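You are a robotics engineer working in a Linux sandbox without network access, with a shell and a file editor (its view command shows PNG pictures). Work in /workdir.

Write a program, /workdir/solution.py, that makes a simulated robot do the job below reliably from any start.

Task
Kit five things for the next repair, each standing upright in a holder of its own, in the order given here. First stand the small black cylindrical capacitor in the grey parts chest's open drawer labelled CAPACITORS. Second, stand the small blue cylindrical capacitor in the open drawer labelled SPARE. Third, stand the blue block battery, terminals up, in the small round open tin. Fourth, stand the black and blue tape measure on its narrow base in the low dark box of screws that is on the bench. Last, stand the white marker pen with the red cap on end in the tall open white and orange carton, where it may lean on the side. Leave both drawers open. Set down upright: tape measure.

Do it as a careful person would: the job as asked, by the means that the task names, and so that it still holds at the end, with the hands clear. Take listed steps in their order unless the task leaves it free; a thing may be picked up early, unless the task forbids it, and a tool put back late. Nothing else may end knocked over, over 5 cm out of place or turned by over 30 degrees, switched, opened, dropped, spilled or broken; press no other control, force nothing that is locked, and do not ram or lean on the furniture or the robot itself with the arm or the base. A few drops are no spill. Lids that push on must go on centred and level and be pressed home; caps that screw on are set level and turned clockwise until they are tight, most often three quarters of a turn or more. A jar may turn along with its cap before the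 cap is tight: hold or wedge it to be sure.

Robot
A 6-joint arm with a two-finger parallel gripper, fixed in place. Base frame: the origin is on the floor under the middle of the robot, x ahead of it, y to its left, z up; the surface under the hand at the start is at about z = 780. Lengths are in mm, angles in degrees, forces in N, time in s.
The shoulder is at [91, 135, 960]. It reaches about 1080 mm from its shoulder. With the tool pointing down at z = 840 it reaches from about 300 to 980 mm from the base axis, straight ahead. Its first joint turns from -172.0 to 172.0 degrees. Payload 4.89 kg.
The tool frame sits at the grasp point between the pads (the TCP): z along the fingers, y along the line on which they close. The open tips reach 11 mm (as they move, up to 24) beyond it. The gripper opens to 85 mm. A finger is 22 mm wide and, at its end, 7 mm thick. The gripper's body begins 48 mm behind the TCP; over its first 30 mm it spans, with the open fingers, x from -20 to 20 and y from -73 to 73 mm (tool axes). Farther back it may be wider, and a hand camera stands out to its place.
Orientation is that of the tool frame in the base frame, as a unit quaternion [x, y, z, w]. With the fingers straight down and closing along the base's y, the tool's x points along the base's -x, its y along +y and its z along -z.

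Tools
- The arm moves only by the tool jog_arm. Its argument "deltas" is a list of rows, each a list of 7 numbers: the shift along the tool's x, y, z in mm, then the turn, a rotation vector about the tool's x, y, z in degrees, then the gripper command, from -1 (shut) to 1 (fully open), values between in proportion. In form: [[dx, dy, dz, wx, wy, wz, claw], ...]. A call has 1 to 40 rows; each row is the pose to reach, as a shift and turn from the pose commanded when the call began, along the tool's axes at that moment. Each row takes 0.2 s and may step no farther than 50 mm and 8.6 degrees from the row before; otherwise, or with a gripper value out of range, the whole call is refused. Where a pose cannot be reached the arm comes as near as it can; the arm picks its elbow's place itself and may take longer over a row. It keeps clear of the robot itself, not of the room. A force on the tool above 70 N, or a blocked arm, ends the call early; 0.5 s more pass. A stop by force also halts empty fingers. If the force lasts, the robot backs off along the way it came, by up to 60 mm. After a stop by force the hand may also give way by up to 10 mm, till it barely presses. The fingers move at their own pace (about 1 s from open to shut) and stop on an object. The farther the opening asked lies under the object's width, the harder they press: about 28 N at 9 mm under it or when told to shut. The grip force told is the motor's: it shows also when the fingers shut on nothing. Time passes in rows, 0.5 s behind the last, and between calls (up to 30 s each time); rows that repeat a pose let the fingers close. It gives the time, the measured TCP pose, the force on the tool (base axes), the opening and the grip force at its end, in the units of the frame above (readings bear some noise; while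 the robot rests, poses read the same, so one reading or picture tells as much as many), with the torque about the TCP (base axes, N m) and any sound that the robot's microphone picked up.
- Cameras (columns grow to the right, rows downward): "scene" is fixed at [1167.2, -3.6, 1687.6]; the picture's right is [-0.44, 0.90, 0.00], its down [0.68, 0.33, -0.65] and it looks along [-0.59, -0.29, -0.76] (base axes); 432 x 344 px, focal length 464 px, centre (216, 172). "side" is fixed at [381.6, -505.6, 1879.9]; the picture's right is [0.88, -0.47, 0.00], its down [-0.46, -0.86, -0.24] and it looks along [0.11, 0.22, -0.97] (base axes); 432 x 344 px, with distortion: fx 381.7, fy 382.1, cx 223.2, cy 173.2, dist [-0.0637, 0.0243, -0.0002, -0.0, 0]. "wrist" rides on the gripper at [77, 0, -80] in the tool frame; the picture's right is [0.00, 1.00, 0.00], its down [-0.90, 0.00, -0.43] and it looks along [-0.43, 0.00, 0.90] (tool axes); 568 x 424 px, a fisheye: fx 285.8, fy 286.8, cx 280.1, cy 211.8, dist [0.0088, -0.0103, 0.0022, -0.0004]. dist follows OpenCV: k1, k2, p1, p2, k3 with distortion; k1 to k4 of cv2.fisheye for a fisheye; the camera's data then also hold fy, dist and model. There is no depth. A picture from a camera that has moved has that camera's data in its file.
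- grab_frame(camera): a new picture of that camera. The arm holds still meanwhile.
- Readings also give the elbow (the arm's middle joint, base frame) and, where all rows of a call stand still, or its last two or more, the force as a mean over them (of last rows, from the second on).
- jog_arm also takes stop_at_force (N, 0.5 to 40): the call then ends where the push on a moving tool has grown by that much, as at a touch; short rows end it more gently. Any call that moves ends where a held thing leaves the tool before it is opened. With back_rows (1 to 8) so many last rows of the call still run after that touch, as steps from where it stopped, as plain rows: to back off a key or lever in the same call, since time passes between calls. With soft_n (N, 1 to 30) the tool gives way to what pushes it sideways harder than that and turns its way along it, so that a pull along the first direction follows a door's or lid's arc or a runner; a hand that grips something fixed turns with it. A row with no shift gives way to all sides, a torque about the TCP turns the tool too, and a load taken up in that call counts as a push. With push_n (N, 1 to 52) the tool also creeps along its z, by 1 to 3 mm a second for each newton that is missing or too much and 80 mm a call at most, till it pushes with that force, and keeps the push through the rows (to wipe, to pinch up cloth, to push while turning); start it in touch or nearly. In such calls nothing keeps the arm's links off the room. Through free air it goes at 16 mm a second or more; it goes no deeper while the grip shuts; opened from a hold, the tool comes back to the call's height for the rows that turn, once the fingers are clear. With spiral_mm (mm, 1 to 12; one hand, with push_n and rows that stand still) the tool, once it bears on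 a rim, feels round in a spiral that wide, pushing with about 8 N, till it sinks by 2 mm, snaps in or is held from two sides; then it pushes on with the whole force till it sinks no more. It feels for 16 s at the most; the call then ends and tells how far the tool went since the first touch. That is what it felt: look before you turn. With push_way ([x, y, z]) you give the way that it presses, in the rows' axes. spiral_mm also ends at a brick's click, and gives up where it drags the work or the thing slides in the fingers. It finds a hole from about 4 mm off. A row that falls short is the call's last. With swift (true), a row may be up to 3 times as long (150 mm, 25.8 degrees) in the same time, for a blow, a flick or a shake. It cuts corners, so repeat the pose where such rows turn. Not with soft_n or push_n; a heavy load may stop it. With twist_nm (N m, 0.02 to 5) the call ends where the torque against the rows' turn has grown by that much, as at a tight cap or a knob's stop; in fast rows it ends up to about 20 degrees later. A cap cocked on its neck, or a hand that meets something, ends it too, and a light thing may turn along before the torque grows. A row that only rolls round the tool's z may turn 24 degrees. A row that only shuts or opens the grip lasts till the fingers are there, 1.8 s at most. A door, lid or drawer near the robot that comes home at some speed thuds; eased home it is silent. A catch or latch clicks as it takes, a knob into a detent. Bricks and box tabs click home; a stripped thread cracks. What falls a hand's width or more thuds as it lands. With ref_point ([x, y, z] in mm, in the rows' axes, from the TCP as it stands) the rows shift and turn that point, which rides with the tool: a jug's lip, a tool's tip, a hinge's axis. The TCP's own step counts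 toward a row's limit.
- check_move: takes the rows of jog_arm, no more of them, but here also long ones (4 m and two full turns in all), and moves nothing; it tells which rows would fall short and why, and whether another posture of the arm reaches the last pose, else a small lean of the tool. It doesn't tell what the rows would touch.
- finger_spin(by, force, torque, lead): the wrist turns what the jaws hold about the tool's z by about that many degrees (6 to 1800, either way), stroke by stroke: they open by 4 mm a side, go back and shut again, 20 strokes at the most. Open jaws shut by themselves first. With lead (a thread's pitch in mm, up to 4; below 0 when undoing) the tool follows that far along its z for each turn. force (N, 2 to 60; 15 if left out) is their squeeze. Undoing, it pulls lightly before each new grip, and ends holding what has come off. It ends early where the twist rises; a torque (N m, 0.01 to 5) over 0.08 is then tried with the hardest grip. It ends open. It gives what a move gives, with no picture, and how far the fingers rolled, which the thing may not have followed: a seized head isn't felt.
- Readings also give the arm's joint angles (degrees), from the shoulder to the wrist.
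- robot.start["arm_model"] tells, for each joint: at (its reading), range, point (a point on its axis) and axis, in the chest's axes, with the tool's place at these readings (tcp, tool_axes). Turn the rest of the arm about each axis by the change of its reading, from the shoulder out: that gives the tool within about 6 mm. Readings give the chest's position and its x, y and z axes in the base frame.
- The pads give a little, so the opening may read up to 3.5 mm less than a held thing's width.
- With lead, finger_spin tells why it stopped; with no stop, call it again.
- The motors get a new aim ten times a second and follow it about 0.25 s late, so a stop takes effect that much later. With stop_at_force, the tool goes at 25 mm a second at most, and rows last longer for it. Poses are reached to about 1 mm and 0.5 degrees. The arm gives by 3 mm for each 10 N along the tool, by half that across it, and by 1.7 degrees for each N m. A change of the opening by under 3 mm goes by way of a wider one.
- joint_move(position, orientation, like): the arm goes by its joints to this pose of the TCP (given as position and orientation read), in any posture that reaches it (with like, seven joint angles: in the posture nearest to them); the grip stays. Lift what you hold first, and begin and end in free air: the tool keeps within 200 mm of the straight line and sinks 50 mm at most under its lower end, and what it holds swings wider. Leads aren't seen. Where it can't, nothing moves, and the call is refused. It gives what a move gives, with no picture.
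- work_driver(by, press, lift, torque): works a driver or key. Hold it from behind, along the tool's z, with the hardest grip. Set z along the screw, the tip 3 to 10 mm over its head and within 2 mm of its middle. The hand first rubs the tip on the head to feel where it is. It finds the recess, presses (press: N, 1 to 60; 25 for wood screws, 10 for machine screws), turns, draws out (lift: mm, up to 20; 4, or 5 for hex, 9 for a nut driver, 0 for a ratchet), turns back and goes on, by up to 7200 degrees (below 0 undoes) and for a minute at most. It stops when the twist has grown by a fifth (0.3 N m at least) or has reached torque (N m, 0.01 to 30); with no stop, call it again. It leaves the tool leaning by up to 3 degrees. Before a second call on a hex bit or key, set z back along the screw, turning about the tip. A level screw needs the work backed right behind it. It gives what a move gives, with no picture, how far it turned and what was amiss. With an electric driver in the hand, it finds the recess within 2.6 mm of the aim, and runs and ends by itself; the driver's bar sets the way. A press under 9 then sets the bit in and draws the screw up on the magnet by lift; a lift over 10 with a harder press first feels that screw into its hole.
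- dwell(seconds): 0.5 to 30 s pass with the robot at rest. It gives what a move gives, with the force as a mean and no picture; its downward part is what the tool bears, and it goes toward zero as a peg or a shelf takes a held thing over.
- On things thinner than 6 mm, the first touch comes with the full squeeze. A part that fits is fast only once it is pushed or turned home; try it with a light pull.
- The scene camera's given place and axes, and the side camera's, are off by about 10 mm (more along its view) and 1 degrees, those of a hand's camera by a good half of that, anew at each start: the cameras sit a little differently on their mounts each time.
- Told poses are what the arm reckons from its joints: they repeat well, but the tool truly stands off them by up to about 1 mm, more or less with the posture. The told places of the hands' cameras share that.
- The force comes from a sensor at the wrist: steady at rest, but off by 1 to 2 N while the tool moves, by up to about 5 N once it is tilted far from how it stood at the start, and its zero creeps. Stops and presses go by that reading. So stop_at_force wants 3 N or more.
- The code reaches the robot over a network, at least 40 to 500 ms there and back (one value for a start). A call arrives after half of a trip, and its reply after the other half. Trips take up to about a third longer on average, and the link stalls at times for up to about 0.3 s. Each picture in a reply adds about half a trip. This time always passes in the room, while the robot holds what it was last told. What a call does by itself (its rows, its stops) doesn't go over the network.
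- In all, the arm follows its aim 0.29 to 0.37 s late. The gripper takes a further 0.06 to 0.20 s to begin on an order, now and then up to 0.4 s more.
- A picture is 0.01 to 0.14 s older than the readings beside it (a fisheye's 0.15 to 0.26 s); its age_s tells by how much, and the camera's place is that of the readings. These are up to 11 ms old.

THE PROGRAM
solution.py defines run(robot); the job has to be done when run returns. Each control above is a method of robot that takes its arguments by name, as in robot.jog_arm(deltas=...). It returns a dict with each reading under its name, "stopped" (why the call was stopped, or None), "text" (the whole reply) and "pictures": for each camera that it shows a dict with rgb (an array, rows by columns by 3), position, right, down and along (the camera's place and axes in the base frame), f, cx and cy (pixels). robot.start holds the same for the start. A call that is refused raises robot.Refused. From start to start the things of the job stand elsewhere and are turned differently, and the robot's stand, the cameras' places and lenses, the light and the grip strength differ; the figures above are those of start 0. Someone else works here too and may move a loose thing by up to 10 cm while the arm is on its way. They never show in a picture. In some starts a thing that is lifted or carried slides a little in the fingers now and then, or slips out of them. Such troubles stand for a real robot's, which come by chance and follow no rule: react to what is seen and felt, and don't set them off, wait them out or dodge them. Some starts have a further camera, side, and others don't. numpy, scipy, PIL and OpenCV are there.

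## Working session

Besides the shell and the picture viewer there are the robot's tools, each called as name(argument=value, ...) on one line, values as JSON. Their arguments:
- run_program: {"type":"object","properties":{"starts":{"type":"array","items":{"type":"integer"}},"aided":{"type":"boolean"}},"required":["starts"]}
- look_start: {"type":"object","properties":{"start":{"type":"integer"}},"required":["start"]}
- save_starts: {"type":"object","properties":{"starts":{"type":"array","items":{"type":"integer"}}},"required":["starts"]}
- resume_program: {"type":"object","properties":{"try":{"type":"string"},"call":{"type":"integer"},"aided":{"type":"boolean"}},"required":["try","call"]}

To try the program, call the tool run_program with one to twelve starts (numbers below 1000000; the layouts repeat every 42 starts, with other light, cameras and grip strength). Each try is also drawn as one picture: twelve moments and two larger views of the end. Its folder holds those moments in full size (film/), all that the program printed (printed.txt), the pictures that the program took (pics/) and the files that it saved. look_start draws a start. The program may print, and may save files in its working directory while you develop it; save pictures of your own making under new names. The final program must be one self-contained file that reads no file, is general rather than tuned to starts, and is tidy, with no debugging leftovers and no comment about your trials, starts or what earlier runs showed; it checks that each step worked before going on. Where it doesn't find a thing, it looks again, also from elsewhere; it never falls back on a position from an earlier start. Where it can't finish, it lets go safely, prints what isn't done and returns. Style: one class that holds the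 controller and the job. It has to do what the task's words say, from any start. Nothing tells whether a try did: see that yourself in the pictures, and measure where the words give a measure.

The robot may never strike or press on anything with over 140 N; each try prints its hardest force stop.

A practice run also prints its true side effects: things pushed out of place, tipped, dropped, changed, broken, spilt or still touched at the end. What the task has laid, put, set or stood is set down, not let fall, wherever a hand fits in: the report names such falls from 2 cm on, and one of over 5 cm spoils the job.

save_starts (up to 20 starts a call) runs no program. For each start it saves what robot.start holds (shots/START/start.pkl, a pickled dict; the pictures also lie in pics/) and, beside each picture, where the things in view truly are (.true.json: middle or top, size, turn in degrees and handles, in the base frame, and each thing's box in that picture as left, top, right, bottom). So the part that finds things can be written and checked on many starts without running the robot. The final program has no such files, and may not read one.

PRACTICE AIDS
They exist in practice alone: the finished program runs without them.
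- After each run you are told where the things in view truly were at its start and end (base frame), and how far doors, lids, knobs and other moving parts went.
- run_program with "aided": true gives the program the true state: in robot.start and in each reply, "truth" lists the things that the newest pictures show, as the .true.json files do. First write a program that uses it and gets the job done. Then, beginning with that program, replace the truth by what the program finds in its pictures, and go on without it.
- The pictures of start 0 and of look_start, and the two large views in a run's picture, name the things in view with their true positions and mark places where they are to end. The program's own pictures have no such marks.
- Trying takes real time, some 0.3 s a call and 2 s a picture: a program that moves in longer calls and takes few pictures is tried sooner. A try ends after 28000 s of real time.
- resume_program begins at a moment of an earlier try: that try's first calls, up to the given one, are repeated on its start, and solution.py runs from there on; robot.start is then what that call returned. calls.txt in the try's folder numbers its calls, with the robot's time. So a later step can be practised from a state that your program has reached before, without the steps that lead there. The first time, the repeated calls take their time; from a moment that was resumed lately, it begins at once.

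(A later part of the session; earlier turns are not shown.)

View /workdir/runs/039_start210/film.png

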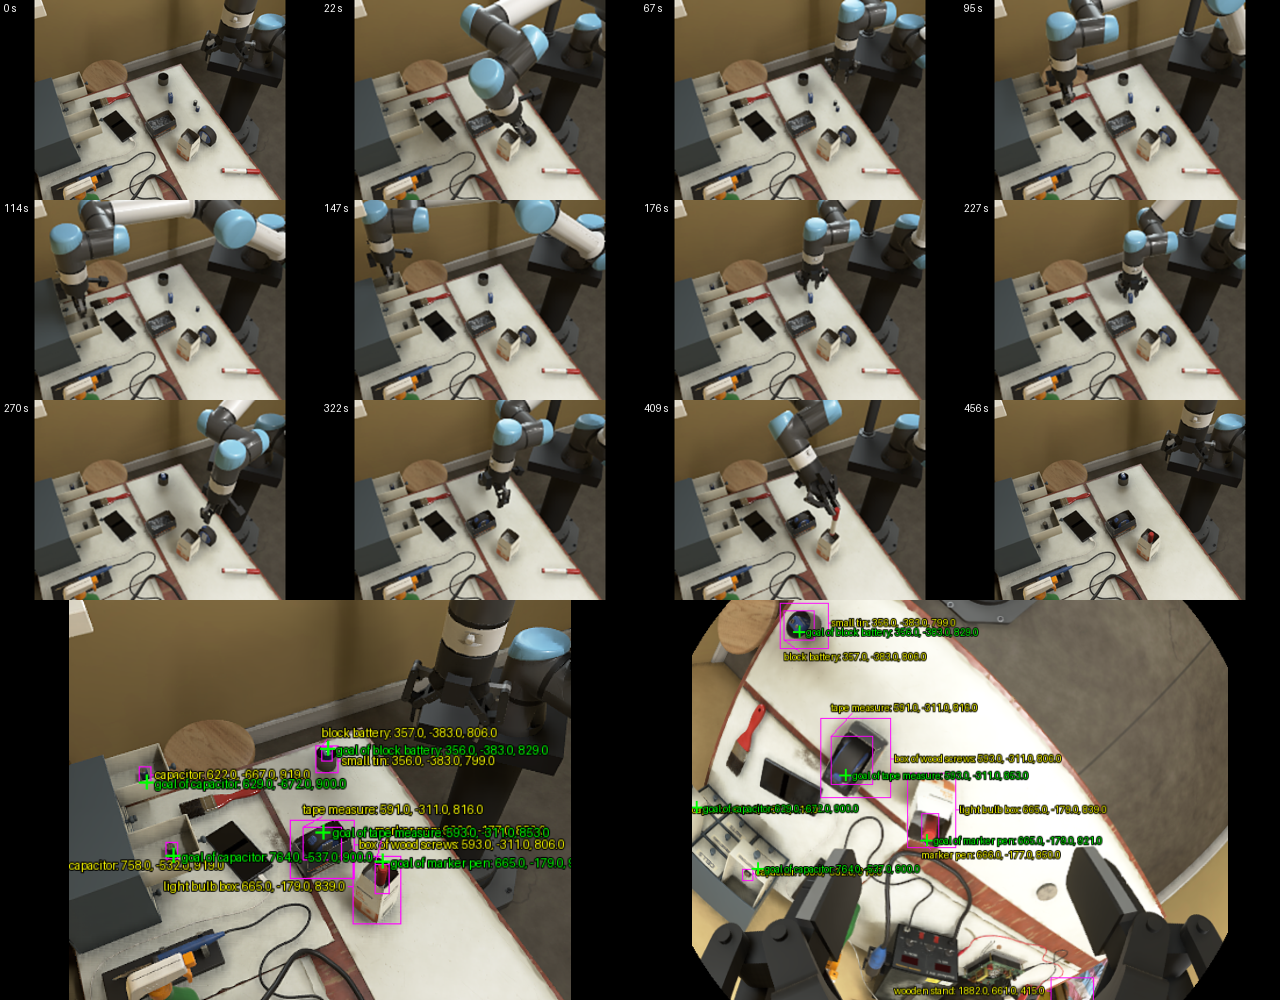

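View /workdir/runs/039_start213/film.png

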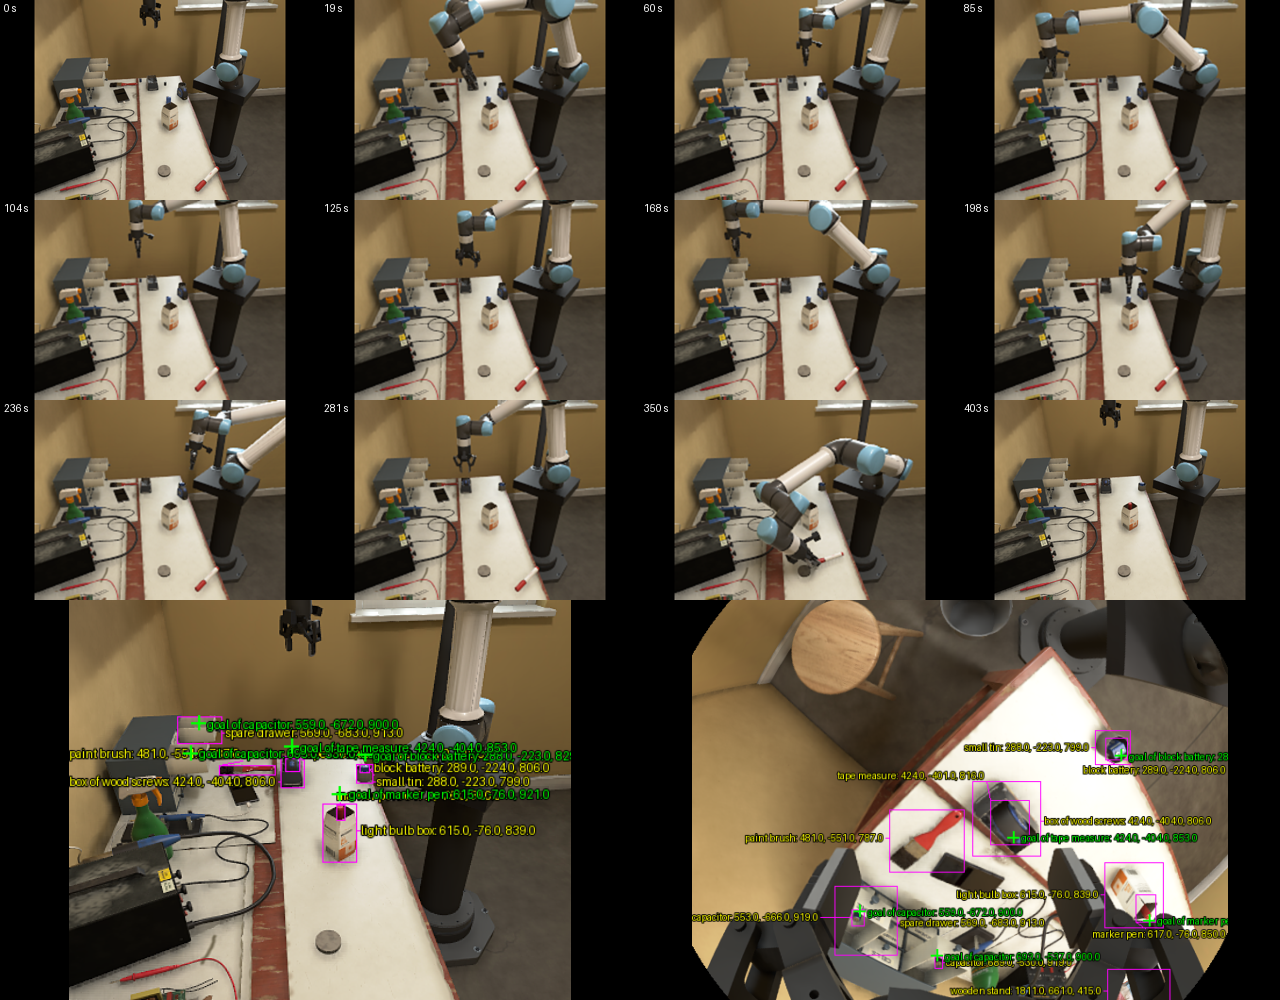

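run_program(starts=[216,217,218,219,220,221,222,223,224,225,226,227])

```text
start 216: the program ran to its end; ended at 349 s after 152 calls; force stops 0; side effects: none; picture: runs/040_start216/film.png
truly, at the start (base frame, mm): capacitor middle [561.0, -48.0, 798.0], turned 67.0 degrees; capacitors drawer top [764.0, -537.0, 900.0], turned -135.0 degrees; capacitor middle [395.0, -453.0, 798.0], turned 137.0 degrees; spare drawer top [629.0, -672.0, 900.0], turned -135.0 degrees; block battery middle [649.0, -80.0, 804.0], turned 136.0 degrees; small tin middle [518.0, -273.0, 799.0], turned 173.0 degrees; tape measure middle [448.0, -128.0, 813.0], turned 27.0 degrees; box of wood screws middle [598.0, -173.0, 806.0], turned -110.0 degrees; marker pen middle [747.0, 68.0, 789.0], turned 22.0 degrees; light bulb box middle [810.0, -77.0, 839.0], turned 160.0 degrees; wooden stand middle [1882.0, 661.0, 415.0], turned -76.0 degrees
truly, at the end (base frame, mm): capacitor middle [758.0, -534.0, 919.0], turned 58.0 degrees; capacitors drawer top [764.0, -537.0, 900.0], turned -135.0 degrees; capacitor middle [623.0, -668.0, 919.0], turned 139.0 degrees; spare drawer top [629.0, -672.0, 900.0], turned -135.0 degrees; block battery middle [517.0, -274.0, 806.0], turned 134.0 degrees; small tin middle [517.0, -273.0, 799.0], turned 173.0 degrees; tape measure middle [600.0, -174.0, 816.0], turned 69.0 degrees; box of wood screws middle [599.0, -173.0, 806.0], turned -110.0 degrees; marker pen middle [808.0, -75.0, 850.0], turned -117.0 degrees; light bulb box middle [810.0, -77.0, 839.0], turned 160.0 degrees; wooden stand middle [1882.0, 661.0, 415.0], turned -76.0 degrees
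truly, parts that move: air heat knob turns from 0 (shut) to 270 (open) degrees: 0 at the start, 0 to 0 on the way, 0 at the end; air flow knob turns from 0 (shut) to 270 (open) degrees: 135 at the start, 135 to 135 on the way, 135 at the end; iron heat knob turns from 0 (shut) to 270 (open) degrees: 0 at the start, 0 to 0 on the way, 0 at the end; alcohol spray bottle trigger turns from 0 (shut) to 20 (open) degrees: -0 at the start, -0 to -0 on the way, -0 at the end; right bench drawer slides from 0 (shut) to 300 (open) mm: 0 at the start, 0 to 0 on the way, 0 at the end; capacitors drawer slides from 0 (shut) to 105 (open) mm: 105 at the start, 105 to 105 on the way, 105 at the end; spare drawer slides from 0 (shut) to 105 (open) mm: 105 at the start, 105 to 105 on the way, 105 at the end; cells drawer slides from 0 (shut) to 105 (open) mm: 0 at the start, 0 to 0 on the way, 0 at the end
Done: black capacitor in CAPACITORS.
Done: blue capacitor in SPARE.
Done: battery in tin.
Done: tape measure in screw box.
Done: marker in carton.

start 217: the program ran to its end; ended at 350 s after 163 calls; force stops 0; side effects: none; picture: runs/040_start217/film.png
truly, at the start (base frame, mm): capacitor middle [414.0, -148.0, 798.0], turned 103.0 degrees; capacitors drawer top [693.0, -537.0, 900.0], turned -135.0 degrees; capacitor middle [388.0, -169.0, 798.0], turned -125.0 degrees; spare drawer top [559.0, -672.0, 900.0], turned -135.0 degrees; block battery middle [555.0, -163.0, 804.0], turned -32.0 degrees; small tin middle [225.0, -349.0, 799.0], turned -158.0 degrees; tape measure middle [495.0, -74.0, 813.0], turned -123.0 degrees; box of wood screws middle [486.0, -227.0, 806.0], turned 45.0 degrees; marker pen middle [774.0, 219.0, 789.0],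 turned 82.0 degrees; light bulb box middle [687.0, -158.0, 839.0], turned 150.0 degrees; wooden stand middle [1811.0, 661.0, 415.0], turned -76.0 degrees; paint brush middle [405.0, -539.0, 787.0], turned -47.0 degrees; mobile phone middle [576.0, -470.0, 784.0], turned 150.0 degrees; charging plug middle [616.0, -401.0, 784.0], turned 150.0 degrees; spare drawer middle [569.0, -683.0, 913.0], slid to 105.0 (shut 0.0, open 105.0)
truly, at the end (base frame, mm): capacitor middle [687.0, -532.0, 919.0], turned 31.0 degrees; capacitors drawer top [693.0, -537.0, 900.0], turned -135.0 degrees; capacitor middle [552.0, -667.0, 919.0], turned -120.0 degrees; spare drawer top [559.0, -672.0, 900.0], turned -135.0 degrees; block battery middle [225.0, -349.0, 806.0], turned -26.0 degrees; small tin middle [225.0, -349.0, 799.0], turned -158.0 degrees; tape measure middle [486.0, -227.0, 816.0], turned -135.0 degrees; box of wood screws middle [486.0, -227.0, 806.0], turned 45.0 degrees; marker pen middle [687.0, -155.0, 850.0], turned -125.0 degrees; light bulb box middle [687.0, -158.0, 839.0], turned 150.0 degrees; wooden stand middle [1811.0, 661.0, 415.0], turned -76.0 degrees; paint brush middle [405.0, -539.0, 787.0], turned -47.0 degrees; mobile phone middle [576.0, -470.0, 784.0], turned 150.0 degrees; charging plug middle [616.0, -401.0, 784.0], turned 150.0 degrees; spare drawer middle [569.0, -683.0, 913.0], slid to 104.9 (shut 0.0, open 105.0)
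truly, parts that move: spare drawer slides from 0 (shut) to 105 (open) mm: 105 at the start, 104.9 to 105 on the way, 104.9 at the end; air heat knob turns from 0 (shut) to 270 (open) degrees: 0 at the start, 0 to 0 on the way, 0 at the end; air flow knob turns from 0 (shut) to 270 (open) degrees: 135 at the start, 135 to 135 on the way, 135 at the end; iron heat knob turns from 0 (shut) to 270 (open) degrees: 0 at the start, 0 to 0 on the way, 0 at the end; air switch turns from -12 (shut) to 12 (open) degrees: -12 at the start, -12 to -12 on the way, -12 at the end; alcohol spray bottle trigger turns from 0 (shut) to 20 (open) degrees: -0 at the start, -0 to -0 on the way, -0 at the end; right bench drawer slides from 0 (shut) to 300 (open) mm: 0 at the start, 0 to 0 on the way, 0 at the end; capacitors drawer slides from 0 (shut) to 105 (open) mm: 105 at the start, 104.9 to 105 on the way, 104.9 at the end
Trying again: the black capacitor is not where it was.
Done: black capacitor in CAPACITORS.
Done: blue capacitor in SPARE.
Done: battery in tin.
Done: tape measure in screw box.
Done: marker in carton.

start 218: the program ran to its end; ended at 430 s after 189 calls; force stops 0; side effects: none; picture: runs/040_start218/film.png
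truly, at the start (base frame, mm): capacitor middle [374.0, -423.0, 798.0], turned 144.0 degrees; capacitors drawer top [729.0, -572.0, 900.0], turned -135.0 degrees; capacitor middle [434.0, -312.0, 798.0], turned 133.0 degrees; spare drawer top [594.0, -707.0, 900.0], turned -135.0 degrees; block battery middle [469.0, -128.0, 804.0], turned 108.0 degrees; small tin middle [450.0, -374.0, 799.0], turned -58.0 degrees; tape measure middle [537.0, -96.0, 813.0], turned -173.0 degrees; box of wood screws middle [523.0, -257.0, 806.0], turned 19.0 degrees; marker pen middle [746.0, -36.0, 789.0], turned 22.0 degrees; light bulb box middle [646.0, -136.0, 839.0], turned -51.0 degrees; wooden stand middle [1846.0, 626.0, 415.0], turned -76.0 degrees
truly, at the end (base frame, mm): capacitor middle [723.0, -566.0, 919.0], turned 144.0 degrees; capacitors drawer top [729.0, -572.0, 900.0], turned -135.0 degrees; capacitor middle [588.0, -703.0, 919.0], turned -148.0 degrees; spare drawer top [594.0, -707.0, 900.0], turned -135.0 degrees; block battery middle [452.0, -374.0, 806.0], turned 126.0 degrees; small tin middle [451.0, -374.0, 799.0], turned -58.0 degrees; tape measure middle [523.0, -258.0, 816.0], turned -161.0 degrees; box of wood screws middle [523.0, -258.0, 806.0], turned 19.0 degrees; marker pen middle [646.0, -138.0, 850.0], turned -145.0 degrees; light bulb box middle [646.0, -136.0, 839.0], turned -51.0 degrees; wooden stand middle [1846.0, 626.0, 415.0], turned -76.0 degrees
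truly, parts that move: air heat knob turns from 0 (shut) to 270 (open) degrees: 0 at the start, 0 to 0 on the way, 0 at the end; air switch turns from -12 (shut) to 12 (open) degrees: -12 at the start, -12 to -12 on the way, -12 at the end; air flow knob turns from 0 (shut) to 270 (open) degrees: 135 at the start, 135 to 135 on the way, 135 at the end; alcohol spray bottle trigger turns from 0 (shut) to 20 (open) degrees: -0 at the start, -0 to -0 on the way, -0 at the end; right bench drawer slides from 0 (shut) to 300 (open) mm: 0 at the start, 0 to 0 on the way, 0 at the end; capacitors drawer slides from 0 (shut) to 105 (open) mm: 105 at the start, 105 to 105 on the way, 105 at the end; spare drawer slides from 0 (shut) to 105 (open) mm: 105 at the start, 104.9 to 105 on the way, 104.9 at the end; cells drawer slides from 0 (shut) to 105 (open) mm: 0 at the start, 0 to 0 on the way, 0 at the end
Done: black capacitor in CAPACITORS.
Done: blue capacitor in SPARE.
Done: battery in tin.
Done: tape measure in screw box.
Done: marker in carton.

start 219: the program ran to its end; ended at 357 s after 160 calls; force stops 0; side effects: none; picture: runs/040_start219/film.png
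truly, at the start (base frame, mm): capacitor middle [444.0, -140.0, 798.0], turned -119.0 degrees; capacitors drawer top [729.0, -572.0, 900.0], turned -135.0 degrees; capacitor middle [434.0, -317.0, 798.0], turned -85.0 degrees; spare drawer top [594.0, -707.0, 900.0], turned -135.0 degrees; block battery middle [547.0, -369.0, 804.0], turned 44.0 degrees; small tin middle [369.0, -270.0, 799.0], turned -84.0 degrees; tape measure middle [618.0, 0.0, 813.0], turned -43.0 degrees; box of wood screws middle [603.0, -294.0, 806.0], turned 116.0 degrees; marker pen middle [557.0, -139.0, 789.0], turned 81.0 degrees; light bulb box middle [812.0, -35.0, 839.0], turned 138.0 degrees; wooden stand middle [1846.0, 626.0, 415.0], turned -76.0 degrees
truly, at the end (base frame, mm): capacitor middle [724.0, -567.0, 919.0], turned -118.0 degrees; capacitors drawer top [729.0, -572.0, 900.0], turned -135.0 degrees; capacitor middle [588.0, -702.0, 919.0], turned -84.0 degrees; spare drawer top [594.0, -707.0, 900.0], turned -135.0 degrees; block battery middle [370.0, -271.0, 806.0], turned 44.0 degrees; small tin middle [369.0, -270.0, 799.0], turned -84.0 degrees; tape measure middle [603.0, -293.0, 816.0], turned -63.0 degrees; box of wood screws middle [603.0, -294.0, 806.0], turned 116.0 degrees; marker pen middle [812.0, -35.0, 850.0], turned -110.0 degrees; light bulb box middle [812.0, -35.0, 839.0], turned 138.0 degrees; wooden stand middle [1846.0, 626.0, 415.0], turned -76.0 degrees
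truly, parts that move: air flow knob turns from 0 (shut) to 270 (open) degrees: 135 at the start, 135 to 135 on the way, 135 at the end; iron heat knob turns from 0 (shut) to 270 (open) degrees: 0 at the start, 0 to 0 on the way, 0 at the end; air heat knob turns from 0 (shut) to 270 (open) degrees: 0 at the start, 0 to 0 on the way, 0 at the end; air switch turns from -12 (shut) to 12 (open) degrees: -12 at the start, -12 to -12 on the way, -12 at the end; alcohol spray bottle trigger turns from 0 (shut) to 20 (open) degrees: -0 at the start, -0 to -0 on the way, -0 at the end; right bench drawer slides from 0 (shut) to 300 (open) mm: 0 at the start, 0 to 0 on the way, 0 at the end; capacitors drawer slides from 0 (shut) to 105 (open) mm: 105 at the start, 105 to 105 on the way, 105 at the end; spare drawer slides from 0 (shut) to 105 (open) mm: 105 at the start, 104.9 to 105 on the way, 104.9 at the end
Done: black capacitor in CAPACITORS.
Done: blue capacitor in SPARE.
Done: battery in tin.
Done: tape measure in screw box.
Trying again: the marker is not where it was.
Done: marker in carton.

start 220: the program ran to its end; ended at 366 s after 163 calls; force stops 0; side effects: none; picture: runs/040_start220/film.png
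truly, at the start (base frame, mm): capacitor middle [389.0, -260.0, 798.0], turned 41.0 degrees; capacitors drawer top [764.0, -537.0, 900.0], turned -135.0 degrees; capacitor middle [423.0, -206.0, 798.0], turned 161.0 degrees; spare drawer top [629.0, -672.0, 900.0], turned -135.0 degrees; block battery middle [623.0, 32.0, 804.0], turned 17.0 degrees; small tin middle [543.0, -355.0, 799.0], turned -2.0 degrees; tape measure middle [522.0, -76.0, 813.0], turned -74.0 degrees; box of wood screws middle [589.0, -235.0, 806.0], turned 107.0 degrees; marker pen middle [769.0, 144.0, 789.0], turned 162.0 degrees; light bulb box middle [626.0, -113.0, 839.0], turned 25.0 degrees; wooden stand middle [1882.0, 661.0, 415.0], turned -76.0 degrees; paint brush middle [475.0, -539.0, 787.0], turned -47.0 degrees
truly, at the end (base frame, mm): capacitor middle [757.0, -532.0, 919.0], turned 32.0 degrees; capacitors drawer top [764.0, -537.0, 900.0], turned -135.0 degrees; capacitor middle [624.0, -667.0, 919.0], turned 162.0 degrees; spare drawer top [629.0, -672.0, 900.0], turned -135.0 degrees; block battery middle [544.0, -357.0, 806.0], turned 15.0 degrees; small tin middle [543.0, -356.0, 799.0], turned -2.0 degrees; tape measure middle [587.0, -235.0, 816.0], turned -73.0 degrees; box of wood screws middle [588.0, -236.0, 806.0], turned 107.0 degrees; marker pen middle [631.0, -112.0, 850.0], turned 117.0 degrees; light bulb box middle [627.0, -113.0, 839.0], turned 25.0 degrees; wooden stand middle [1882.0, 661.0, 415.0], turned -76.0 degrees; paint brush middle [475.0, -539.0, 787.0], turned -47.0 degrees
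truly, parts that move: air heat knob turns from 0 (shut) to 270 (open) degrees: 0 at the start, 0 to 0 on the way, 0 at the end; air flow knob turns from 0 (shut) to 270 (open) degrees: 135 at the start, 135 to 135 on the way, 135 at the end; iron heat knob turns from 0 (shut) to 270 (open) degrees: 0 at the start, 0 to 0 on the way, 0 at the end; alcohol spray bottle trigger turns from 0 (shut) to 20 (open) degrees: -0 at the start, -0 to -0 on the way, -0 at the end; right bench drawer slides from 0 (shut) to 300 (open) mm: 0 at the start, 0 to 0 on the way, 0 at the end; capacitors drawer slides from 0 (shut) to 105 (open) mm: 105 at the start, 104.9 to 105 on the way, 104.9 at the end; spare drawer slides from 0 (shut) to 105 (open) mm: 105 at the start, 105 to 105 on the way, 105 at the end; cells drawer slides from 0 (shut) to 105 (open) mm: 0 at the start, 0 to 0 on the way, 0 at the end
Done: black capacitor in CAPACITORS.
Done: blue capacitor in SPARE.
Done: battery in tin.
Done: tape measure in screw box.
Done: marker in carton.

start 221: the program ran to its end; ended at 380 s after 171 calls; force stops 0; side effects: none; picture: runs/040_start221/film.png
truly, at the start (base frame, mm): capacitor middle [382.0, -170.0, 798.0], turned 118.0 degrees; capacitors drawer top [693.0, -537.0, 900.0], turned -135.0 degrees; capacitor middle [397.0, -108.0, 798.0], turned 91.0 degrees; spare drawer top [559.0, -672.0, 900.0], turned -135.0 degrees; block battery middle [508.0, -216.0, 804.0], turned -47.0 degrees; small tin middle [252.0, -282.0, 799.0], turned 92.0 degrees; tape measure middle [583.0, 56.0, 813.0], turned -157.0 degrees; box of wood screws middle [586.0, -184.0, 806.0], turned 131.0 degrees; marker pen middle [761.0, 103.0, 789.0],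 turned 28.0 degrees; light bulb box middle [682.0, -144.0, 839.0], turned 132.0 degrees; wooden stand middle [1811.0, 661.0, 415.0], turned -76.0 degrees; capacitors drawer middle [704.0, -548.0, 913.0], slid to 105.0 (shut 0.0, open 105.0)
truly, at the end (base frame, mm): capacitor middle [688.0, -531.0, 919.0], turned 120.0 degrees; capacitors drawer top [693.0, -537.0, 900.0], turned -135.0 degrees; capacitor middle [553.0, -667.0, 919.0], turned 92.0 degrees; spare drawer top [559.0, -672.0, 900.0], turned -135.0 degrees; block battery middle [253.0, -283.0, 806.0], turned -46.0 degrees; small tin middle [253.0, -282.0, 799.0], turned 91.0 degrees; tape measure middle [585.0, -182.0, 816.0], turned 128.0 degrees; box of wood screws middle [586.0, -184.0, 806.0], turned 131.0 degrees; marker pen middle [682.0, -142.0, 850.0], turned 46.0 degrees; light bulb box middle [682.0, -144.0, 839.0], turned 132.0 degrees; wooden stand middle [1811.0, 661.0, 415.0], turned -76.0 degrees; capacitors drawer middle [704.0, -548.0, 913.0], slid to 104.9 (shut 0.0, open 105.0)
truly, parts that move: capacitors drawer slides from 0 (shut) to 105 (open) mm: 105 at the start, 104.9 to 105 on the way, 104.9 at the end; air heat knob turns from 0 (shut) to 270 (open) degrees: 0 at the start, 0 to 0 on the way, 0 at the end; air flow knob turns from 0 (shut) to 270 (open) degrees: 135 at the start, 135 to 135 on the way, 135 at the end; iron heat knob turns from 0 (shut) to 270 (open) degrees: 0 at the start, 0 to 0 on the way, 0 at the end; air switch turns from -12 (shut) to 12 (open) degrees: -12 at the start, -12 to -12 on the way, -12 at the end; alcohol spray bottle trigger turns from 0 (shut) to 20 (open) degrees: -0 at the start, -0 to -0 on the way, -0 at the end; right bench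 drawer slides from 0 (shut) to 300 (open) mm: 0 at the start, 0 to 0 on the way, 0 at the end; spare drawer slides from 0 (shut) to 105 (open) mm: 105 at the start, 104.9 to 105 on the way, 104.9 at the end
Done: black capacitor in CAPACITORS.
Done: blue capacitor in SPARE.
Done: battery in tin.
Done: tape measure in screw box.
Trying again: the marker is not where it was.
Done: marker in carton.

start 222: the program ran to its end; ended at 379 s after 153 calls; force stops 0; side effects: none; picture: runs/040_start222/film.png
truly, at the start (base frame, mm): capacitor middle [319.0, -278.0, 798.0], turned -83.0 degrees; capacitors drawer top [729.0, -572.0, 900.0], turned -135.0 degrees; capacitor middle [231.0, -349.0, 798.0], turned -24.0 degrees; spare drawer top [594.0, -707.0, 900.0], turned -135.0 degrees; block battery middle [327.0, -340.0, 804.0], turned -22.0 degrees; small tin middle [557.0, -389.0, 799.0], turned 28.0 degrees; tape measure middle [547.0, -69.0, 813.0], turned 86.0 degrees; box of wood screws middle [528.0, -210.0, 806.0], turned 59.0 degrees; marker pen middle [783.0, 100.0, 789.0], turned -35.0 degrees; light bulb box middle [635.0, -288.0, 839.0], turned -29.0 degrees; wooden stand middle [1846.0, 626.0, 415.0], turned -76.0 degrees
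truly, at the end (base frame, mm): capacitor middle [724.0, -567.0, 919.0], turned -82.0 degrees; capacitors drawer top [729.0, -572.0, 900.0], turned -135.0 degrees; capacitor middle [589.0, -702.0, 919.0], turned -24.0 degrees; spare drawer top [594.0, -707.0, 900.0], turned -135.0 degrees; block battery middle [558.0, -391.0, 806.0], turned -25.0 degrees; small tin middle [557.0, -390.0, 799.0], turned 28.0 degrees; tape measure middle [530.0, -209.0, 816.0], turned 59.0 degrees; box of wood screws middle [528.0, -210.0, 806.0], turned 59.0 degrees; marker pen middle [634.0, -289.0, 850.0], turned 57.0 degrees; light bulb box middle [635.0, -288.0, 839.0], turned -29.0 degrees; wooden stand middle [1846.0, 626.0, 415.0], turned -76.0 degrees
truly, parts that move: air heat knob turns from 0 (shut) to 270 (open) degrees: 0 at the start, 0 to 0 on the way, 0 at the end; air flow knob turns from 0 (shut) to 270 (open) degrees: 135 at the start, 135 to 135 on the way, 135 at the end; iron heat knob turns from 0 (shut) to 270 (open) degrees: 0 at the start, 0 to 0 on the way, 0 at the end; air switch turns from -12 (shut) to 12 (open) degrees: -12 at the start, -12 to -12 on the way, -12 at the end; alcohol spray bottle trigger turns from 0 (shut) to 20 (open) degrees: -0 at the start, -0 to -0 on the way, -0 at the end; right bench drawer slides from 0 (shut) to 300 (open) mm: 0 at the start, 0 to 0 on the way, 0 at the end; capacitors drawer slides from 0 (shut) to 105 (open) mm: 105 at the start, 104.9 to 105 on the way, 105 at the end; spare drawer slides from 0 (shut) to 105 (open) mm: 105 at the start, 105 to 105 on the way, 105 at the end
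Done: black capacitor in CAPACITORS.
Done: blue capacitor in SPARE.
Done: battery in tin.
Done: tape measure in screw box.
Done: marker in carton.

start 223: the program ran to its end; ended at 352 s after 145 calls; force stops 0; side effects: none; picture: runs/040_start223/film.png
truly, at the start (base frame, mm): capacitor middle [458.0, -451.0, 798.0], turned 40.0 degrees; capacitors drawer top [764.0, -608.0, 900.0], turned -135.0 degrees; capacitor middle [436.0, -583.0, 798.0], turned 13.0 degrees; spare drawer top [629.0, -743.0, 900.0], turned -135.0 degrees; block battery middle [450.0, -255.0, 804.0], turned 141.0 degrees; small tin middle [360.0, -440.0, 799.0], turned -106.0 degrees; tape measure middle [625.0, -79.0, 813.0], turned 176.0 degrees; box of wood screws middle [633.0, -288.0, 806.0], turned 132.0 degrees; marker pen middle [827.0, 122.0, 789.0], turned 53.0 degrees; light bulb box middle [863.0, -90.0, 839.0], turned 104.0 degrees; wooden stand middle [1882.0, 591.0, 415.0], turned -76.0 degrees
truly, at the end (base frame, mm): capacitor middle [759.0, -602.0, 919.0], turned 40.0 degrees; capacitors drawer top [764.0, -608.0, 900.0], turned -135.0 degrees; capacitor middle [624.0, -736.0, 919.0], turned 13.0 degrees; spare drawer top [629.0, -743.0, 900.0], turned -135.0 degrees; block battery middle [361.0, -440.0, 806.0], turned 145.0 degrees; small tin middle [360.0, -440.0, 799.0], turned -106.0 degrees; tape measure middle [633.0, -287.0, 816.0], turned 131.0 degrees; box of wood screws middle [633.0, -288.0, 806.0], turned 132.0 degrees; marker pen middle [867.0, -86.0, 850.0], turned -80.0 degrees; light bulb box middle [863.0, -90.0, 839.0], turned 104.0 degrees; wooden stand middle [1882.0, 591.0, 415.0], turned -76.0 degrees
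truly, parts that move: air heat knob turns from 0 (shut) to 270 (open) degrees: 0 at the start, 0 to 0 on the way, 0 at the end; air flow knob turns from 0 (shut) to 270 (open) degrees: 135 at the start, 135 to 135 on the way, 135 at the end; iron heat knob turns from 0 (shut) to 270 (open) degrees: 0 at the start, 0 to 0 on the way, 0 at the end; alcohol spray bottle trigger turns from 0 (shut) to 20 (open) degrees: -0 at the start, -0 to -0 on the way, -0 at the end; right bench drawer slides from 0 (shut) to 300 (open) mm: 0 at the start, 0 to 0 on the way, 0 at the end; capacitors drawer slides from 0 (shut) to 105 (open) mm: 105 at the start, 105 to 105 on the way, 105 at the end; spare drawer slides from 0 (shut) to 105 (open) mm: 105 at the start, 104.9 to 105 on the way, 105 at the end; cells drawer slides from 0 (shut) to 105 (open) mm: 0 at the start, 0 to 0 on the way, 0 at the end
Done: black capacitor in CAPACITORS.
Done: blue capacitor in SPARE.
Done: battery in tin.
Done: tape measure in screw box.
Done: marker in carton.

start 224: the program ran to its end; ended at 412 s after 178 calls; force stops 0; side effects: none; picture: runs/040_start224/film.png
truly, at the start (base frame, mm): capacitor middle [562.0, -282.0, 798.0], turned -18.0 degrees; capacitors drawer top [729.0, -572.0, 900.0], turned -135.0 degrees; capacitor middle [240.0, -329.0, 798.0], turned -59.0 degrees; spare drawer top [594.0, -707.0, 900.0], turned -135.0 degrees; block battery middle [593.0, -340.0, 804.0], turned 13.0 degrees; small tin middle [502.0, -454.0, 799.0], turned 80.0 degrees; tape measure middle [639.0, -276.0, 813.0], turned 105.0 degrees; box of wood screws middle [473.0, -316.0, 806.0], turned 170.0 degrees; marker pen middle [791.0, 21.0, 789.0], turned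 154.0 degrees; light bulb box middle [691.0, -36.0, 839.0], turned -71.0 degrees; wooden stand middle [1846.0, 626.0, 415.0], turned -76.0 degrees
truly, at the end (base frame, mm): capacitor middle [723.0, -567.0, 919.0], turned 131.0 degrees; capacitors drawer top [729.0, -572.0, 900.0], turned -135.0 degrees; capacitor middle [588.0, -701.0, 919.0], turned -60.0 degrees; spare drawer top [594.0, -707.0, 900.0], turned -135.0 degrees; block battery middle [502.0, -453.0, 806.0], turned 15.0 degrees; small tin middle [502.0, -454.0, 799.0], turned 80.0 degrees; tape measure middle [473.0, -313.0, 816.0], turned 168.0 degrees; box of wood screws middle [473.0, -315.0, 806.0], turned 170.0 degrees; marker pen middle [690.0, -36.0, 850.0], turned 113.0 degrees; light bulb box middle [691.0, -36.0, 839.0], turned -71.0 degrees; wooden stand middle [1846.0, 626.0, 415.0], turned -76.0 degrees
truly, parts that move: air heat knob turns from 0 (shut) to 270 (open) degrees: 0 at the start, 0 to 0 on the way, 0 at the end; air flow knob turns from 0 (shut) to 270 (open) degrees: 135 at the start, 135 to 135 on the way, 135 at the end; iron heat knob turns from 0 (shut) to 270 (open) degrees: 0 at the start, 0 to 0 on the way, 0 at the end; air switch turns from -12 (shut) to 12 (open) degrees: -12 at the start, -12 to -12 on the way, -12 at the end; alcohol spray bottle trigger turns from 0 (shut) to 20 (open) degrees: -0 at the start, -0 to -0 on the way, -0 at the end; right bench drawer slides from 0 (shut) to 300 (open) mm: 0 at the start, 0 to 0 on the way, 0 at the end; capacitors drawer slides from 0 (shut) to 105 (open) mm: 105 at the start, 104.9 to 105 on the way, 104.9 at the end; spare drawer slides from 0 (shut) to 105 (open) mm: 105 at the start, 104.9 to 105 on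 the way, 104.9 at the end
Done: black capacitor in CAPACITORS.
Done: blue capacitor in SPARE.
Done: battery in tin.
Done: tape measure in screw box.
Done: marker in carton.

start 225: the program ran to its end; ended at 345 s after 147 calls; force stops 0; side effects: none; picture: runs/040_start225/film.png
truly, at the start (base frame, mm): capacitor middle [597.0, -170.0, 798.0], turned 155.0 degrees; capacitors drawer top [799.0, -572.0, 900.0], turned -135.0 degrees; capacitor middle [366.0, -438.0, 798.0], turned -129.0 degrees; spare drawer top [665.0, -707.0, 900.0], turned -135.0 degrees; block battery middle [700.0, -235.0, 804.0], turned 60.0 degrees; small tin middle [536.0, -485.0, 799.0], turned 24.0 degrees; tape measure middle [651.0, -91.0, 813.0], turned -34.0 degrees; box of wood screws middle [633.0, -348.0, 806.0], turned -118.0 degrees; marker pen middle [814.0, 9.0, 789.0], turned 138.0 degrees; light bulb box middle [526.0, -228.0, 839.0], turned -33.0 degrees; wooden stand middle [1917.0, 626.0, 415.0], turned -76.0 degrees
truly, at the end (base frame, mm): capacitor middle [794.0, -567.0, 919.0], turned -174.0 degrees; capacitors drawer top [799.0, -572.0, 900.0], turned -135.0 degrees; capacitor middle [660.0, -701.0, 919.0], turned -127.0 degrees; spare drawer top [665.0, -707.0, 900.0], turned -135.0 degrees; block battery middle [537.0, -485.0, 806.0], turned 64.0 degrees; small tin middle [536.0, -485.0, 799.0], turned 24.0 degrees; tape measure middle [632.0, -348.0, 816.0], turned -118.0 degrees; box of wood screws middle [633.0, -348.0, 806.0], turned -118.0 degrees; marker pen middle [529.0, -229.0, 850.0], turned 59.0 degrees; light bulb box middle [526.0, -228.0, 839.0], turned -33.0 degrees; wooden stand middle [1917.0, 626.0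, 415.0], turned -76.0 degrees
truly, parts that move: alcohol spray bottle trigger turns from 0 (shut) to 20 (open) degrees: -0 at the start, -0 to -0 on the way, -0 at the end; air heat knob turns from 0 (shut) to 270 (open) degrees: 0 at the start, 0 to 0 on the way, 0 at the end; air flow knob turns from 0 (shut) to 270 (open) degrees: 135 at the start, 135 to 135 on the way, 135 at the end; right bench drawer slides from 0 (shut) to 300 (open) mm: 0 at the start, 0 to 0 on the way, 0 at the end; capacitors drawer slides from 0 (shut) to 105 (open) mm: 105 at the start, 104.9 to 105 on the way, 104.9 at the end; spare drawer slides from 0 (shut) to 105 (open) mm: 105 at the start, 104.9 to 105 on the way, 104.9 at the end; cells drawer slides from 0 (shut) to 105 (open) mm: 0 at the start, 0 to 0 on the way, 0 at the end; resistors drawer slides from 0 (shut) to 105 (open) mm: 0 at the start, 0 to 0 on the way, 0 at the end
Done: black capacitor in CAPACITORS.
Done: blue capacitor in SPARE.
Done: battery in tin.
Done: tape measure in screw box.
Done: marker in carton.

start 226: the program ran to its end; ended at 348 s after 155 calls; force stops 0; side effects: none; picture: runs/040_start226/film.png
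truly, at the start (base frame, mm): capacitor middle [557.0, -71.0, 798.0], turned 38.0 degrees; capacitors drawer top [729.0, -502.0, 900.0], turned -135.0 degrees; capacitor middle [344.0, -180.0, 798.0], turned -57.0 degrees; spare drawer top [594.0, -637.0, 900.0], turned -135.0 degrees; block battery middle [422.0, -85.0, 804.0], turned -12.0 degrees; small tin middle [581.0, -310.0, 799.0], turned 65.0 degrees; tape measure middle [700.0, 32.0, 813.0], turned 137.0 degrees; box of wood screws middle [441.0, -325.0, 806.0], turned 167.0 degrees; marker pen middle [752.0, 164.0, 789.0], turned 73.0 degrees; light bulb box middle [488.0, -161.0, 839.0], turned -93.0 degrees; wooden stand middle [1846.0, 697.0, 415.0], turned -76.0 degrees
truly, at the end (base frame, mm): capacitor middle [724.0, -495.0, 919.0], turned 59.0 degrees; capacitors drawer top [729.0, -502.0, 900.0], turned -135.0 degrees; capacitor middle [589.0, -631.0, 919.0], turned -56.0 degrees; spare drawer top [594.0, -637.0, 900.0], turned -135.0 degrees; block battery middle [581.0, -308.0, 806.0], turned -16.0 degrees; small tin middle [580.0, -309.0, 799.0], turned 65.0 degrees; tape measure middle [441.0, -325.0, 816.0], turned 167.0 degrees; box of wood screws middle [441.0, -325.0, 806.0], turned 167.0 degrees; marker pen middle [489.0, -160.0, 850.0], turned -97.0 degrees; light bulb box middle [488.0, -161.0, 839.0], turned -93.0 degrees; wooden stand middle [1846.0, 697.0, 415.0], turned -76.0 degrees
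truly, parts that move: air heat knob turns from 0 (shut) to 270 (open) degrees: 0 at the start, 0 to 0 on the way, 0 at the end; air flow knob turns from 0 (shut) to 270 (open) degrees: 135 at the start, 135 to 135 on the way, 135 at the end; iron heat knob turns from 0 (shut) to 270 (open) degrees: 0 at the start, 0 to 0 on the way, 0 at the end; alcohol spray bottle trigger turns from 0 (shut) to 20 (open) degrees: -0 at the start, -0 to -0 on the way, -0 at the end; right bench drawer slides from 0 (shut) to 300 (open) mm: 0 at the start, 0 to 0 on the way, 0 at the end; capacitors drawer slides from 0 (shut) to 105 (open) mm: 105 at the start, 104.9 to 105 on the way, 104.9 at the end; spare drawer slides from 0 (shut) to 105 (open) mm: 105 at the start, 105 to 105 on the way, 105 at the end; cells drawer slides from 0 (shut) to 105 (open) mm: 0 at the start, 0 to 0 on the way, 0 at the end
Done: black capacitor in CAPACITORS.
Done: blue capacitor in SPARE.
Done: battery in tin.
Done: tape measure in screw box.
Done: marker in carton.

start 227: the program ran to its end; ended at 359 s after 165 calls; force stops 0; side effects: none; picture: runs/040_start227/film.png
truly, at the start (base frame, mm): capacitor middle [443.0, -173.0, 798.0], turned -39.0 degrees; capacitors drawer top [764.0, -537.0, 900.0], turned -135.0 degrees; capacitor middle [476.0, -378.0, 798.0], turned -19.0 degrees; spare drawer top [629.0, -672.0, 900.0], turned -135.0 degrees; block battery middle [617.0, -133.0, 804.0], turned 173.0 degrees; small tin middle [551.0, -149.0, 799.0], turned -117.0 degrees; tape measure middle [726.0, 29.0, 813.0], turned -67.0 degrees; box of wood screws middle [614.0, -274.0, 806.0], turned -72.0 degrees; marker pen middle [838.0, 142.0, 789.0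], turned -11.0 degrees; light bulb box middle [866.0, -40.0, 839.0], turned -55.0 degrees
truly, at the end (base frame, mm): capacitor middle [758.0, -531.0, 919.0], turned -38.0 degrees; capacitors drawer top [764.0, -537.0, 900.0], turned -135.0 degrees; capacitor middle [624.0, -666.0, 919.0], turned -19.0 degrees; spare drawer top [629.0, -672.0, 900.0], turned -135.0 degrees; block battery middle [551.0, -147.0, 806.0], turned 174.0 degrees; small tin middle [551.0, -148.0, 799.0], turned -116.0 degrees; tape measure middle [615.0, -273.0, 816.0], turned -72.0 degrees; box of wood screws middle [615.0, -274.0, 806.0], turned -72.0 degrees; marker pen middle [867.0, -40.0, 850.0], turned -58.0 degrees; light bulb box middle [866.0, -40.0, 839.0], turned -55.0 degrees
truly, parts that move: air heat knob turns from 0 (shut) to 270 (open) degrees: 0 at the start, 0 to 0 on the way, 0 at the end; air flow knob turns from 0 (shut) to 270 (open) degrees: 135 at the start, 135 to 135 on the way, 135 at the end; iron heat knob turns from 0 (shut) to 270 (open) degrees: 0 at the start, 0 to 0 on the way, 0 at the end; alcohol spray bottle trigger turns from 0 (shut) to 20 (open) degrees: -0 at the start, -0 to -0 on the way, -0 at the end; right bench drawer slides from 0 (shut) to 300 (open) mm: 0 at the start, 0 to 0 on the way, 0 at the end; capacitors drawer slides from 0 (shut) to 105 (open) mm: 105 at the start, 105 to 105 on the way, 105 at the end; spare drawer slides from 0 (shut) to 105 (open) mm: 105 at the start, 105 to 105 on the way, 105 at the end; cells drawer slides from 0 (shut) to 105 (open) mm: 0 at the start, 0 to 0 on the way, 0 at the end
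Done: black capacitor in CAPACITORS.
Done: blue capacitor in SPARE.
Done: battery in tin.
Done: tape measure in screw box.
Done: marker in carton.
```

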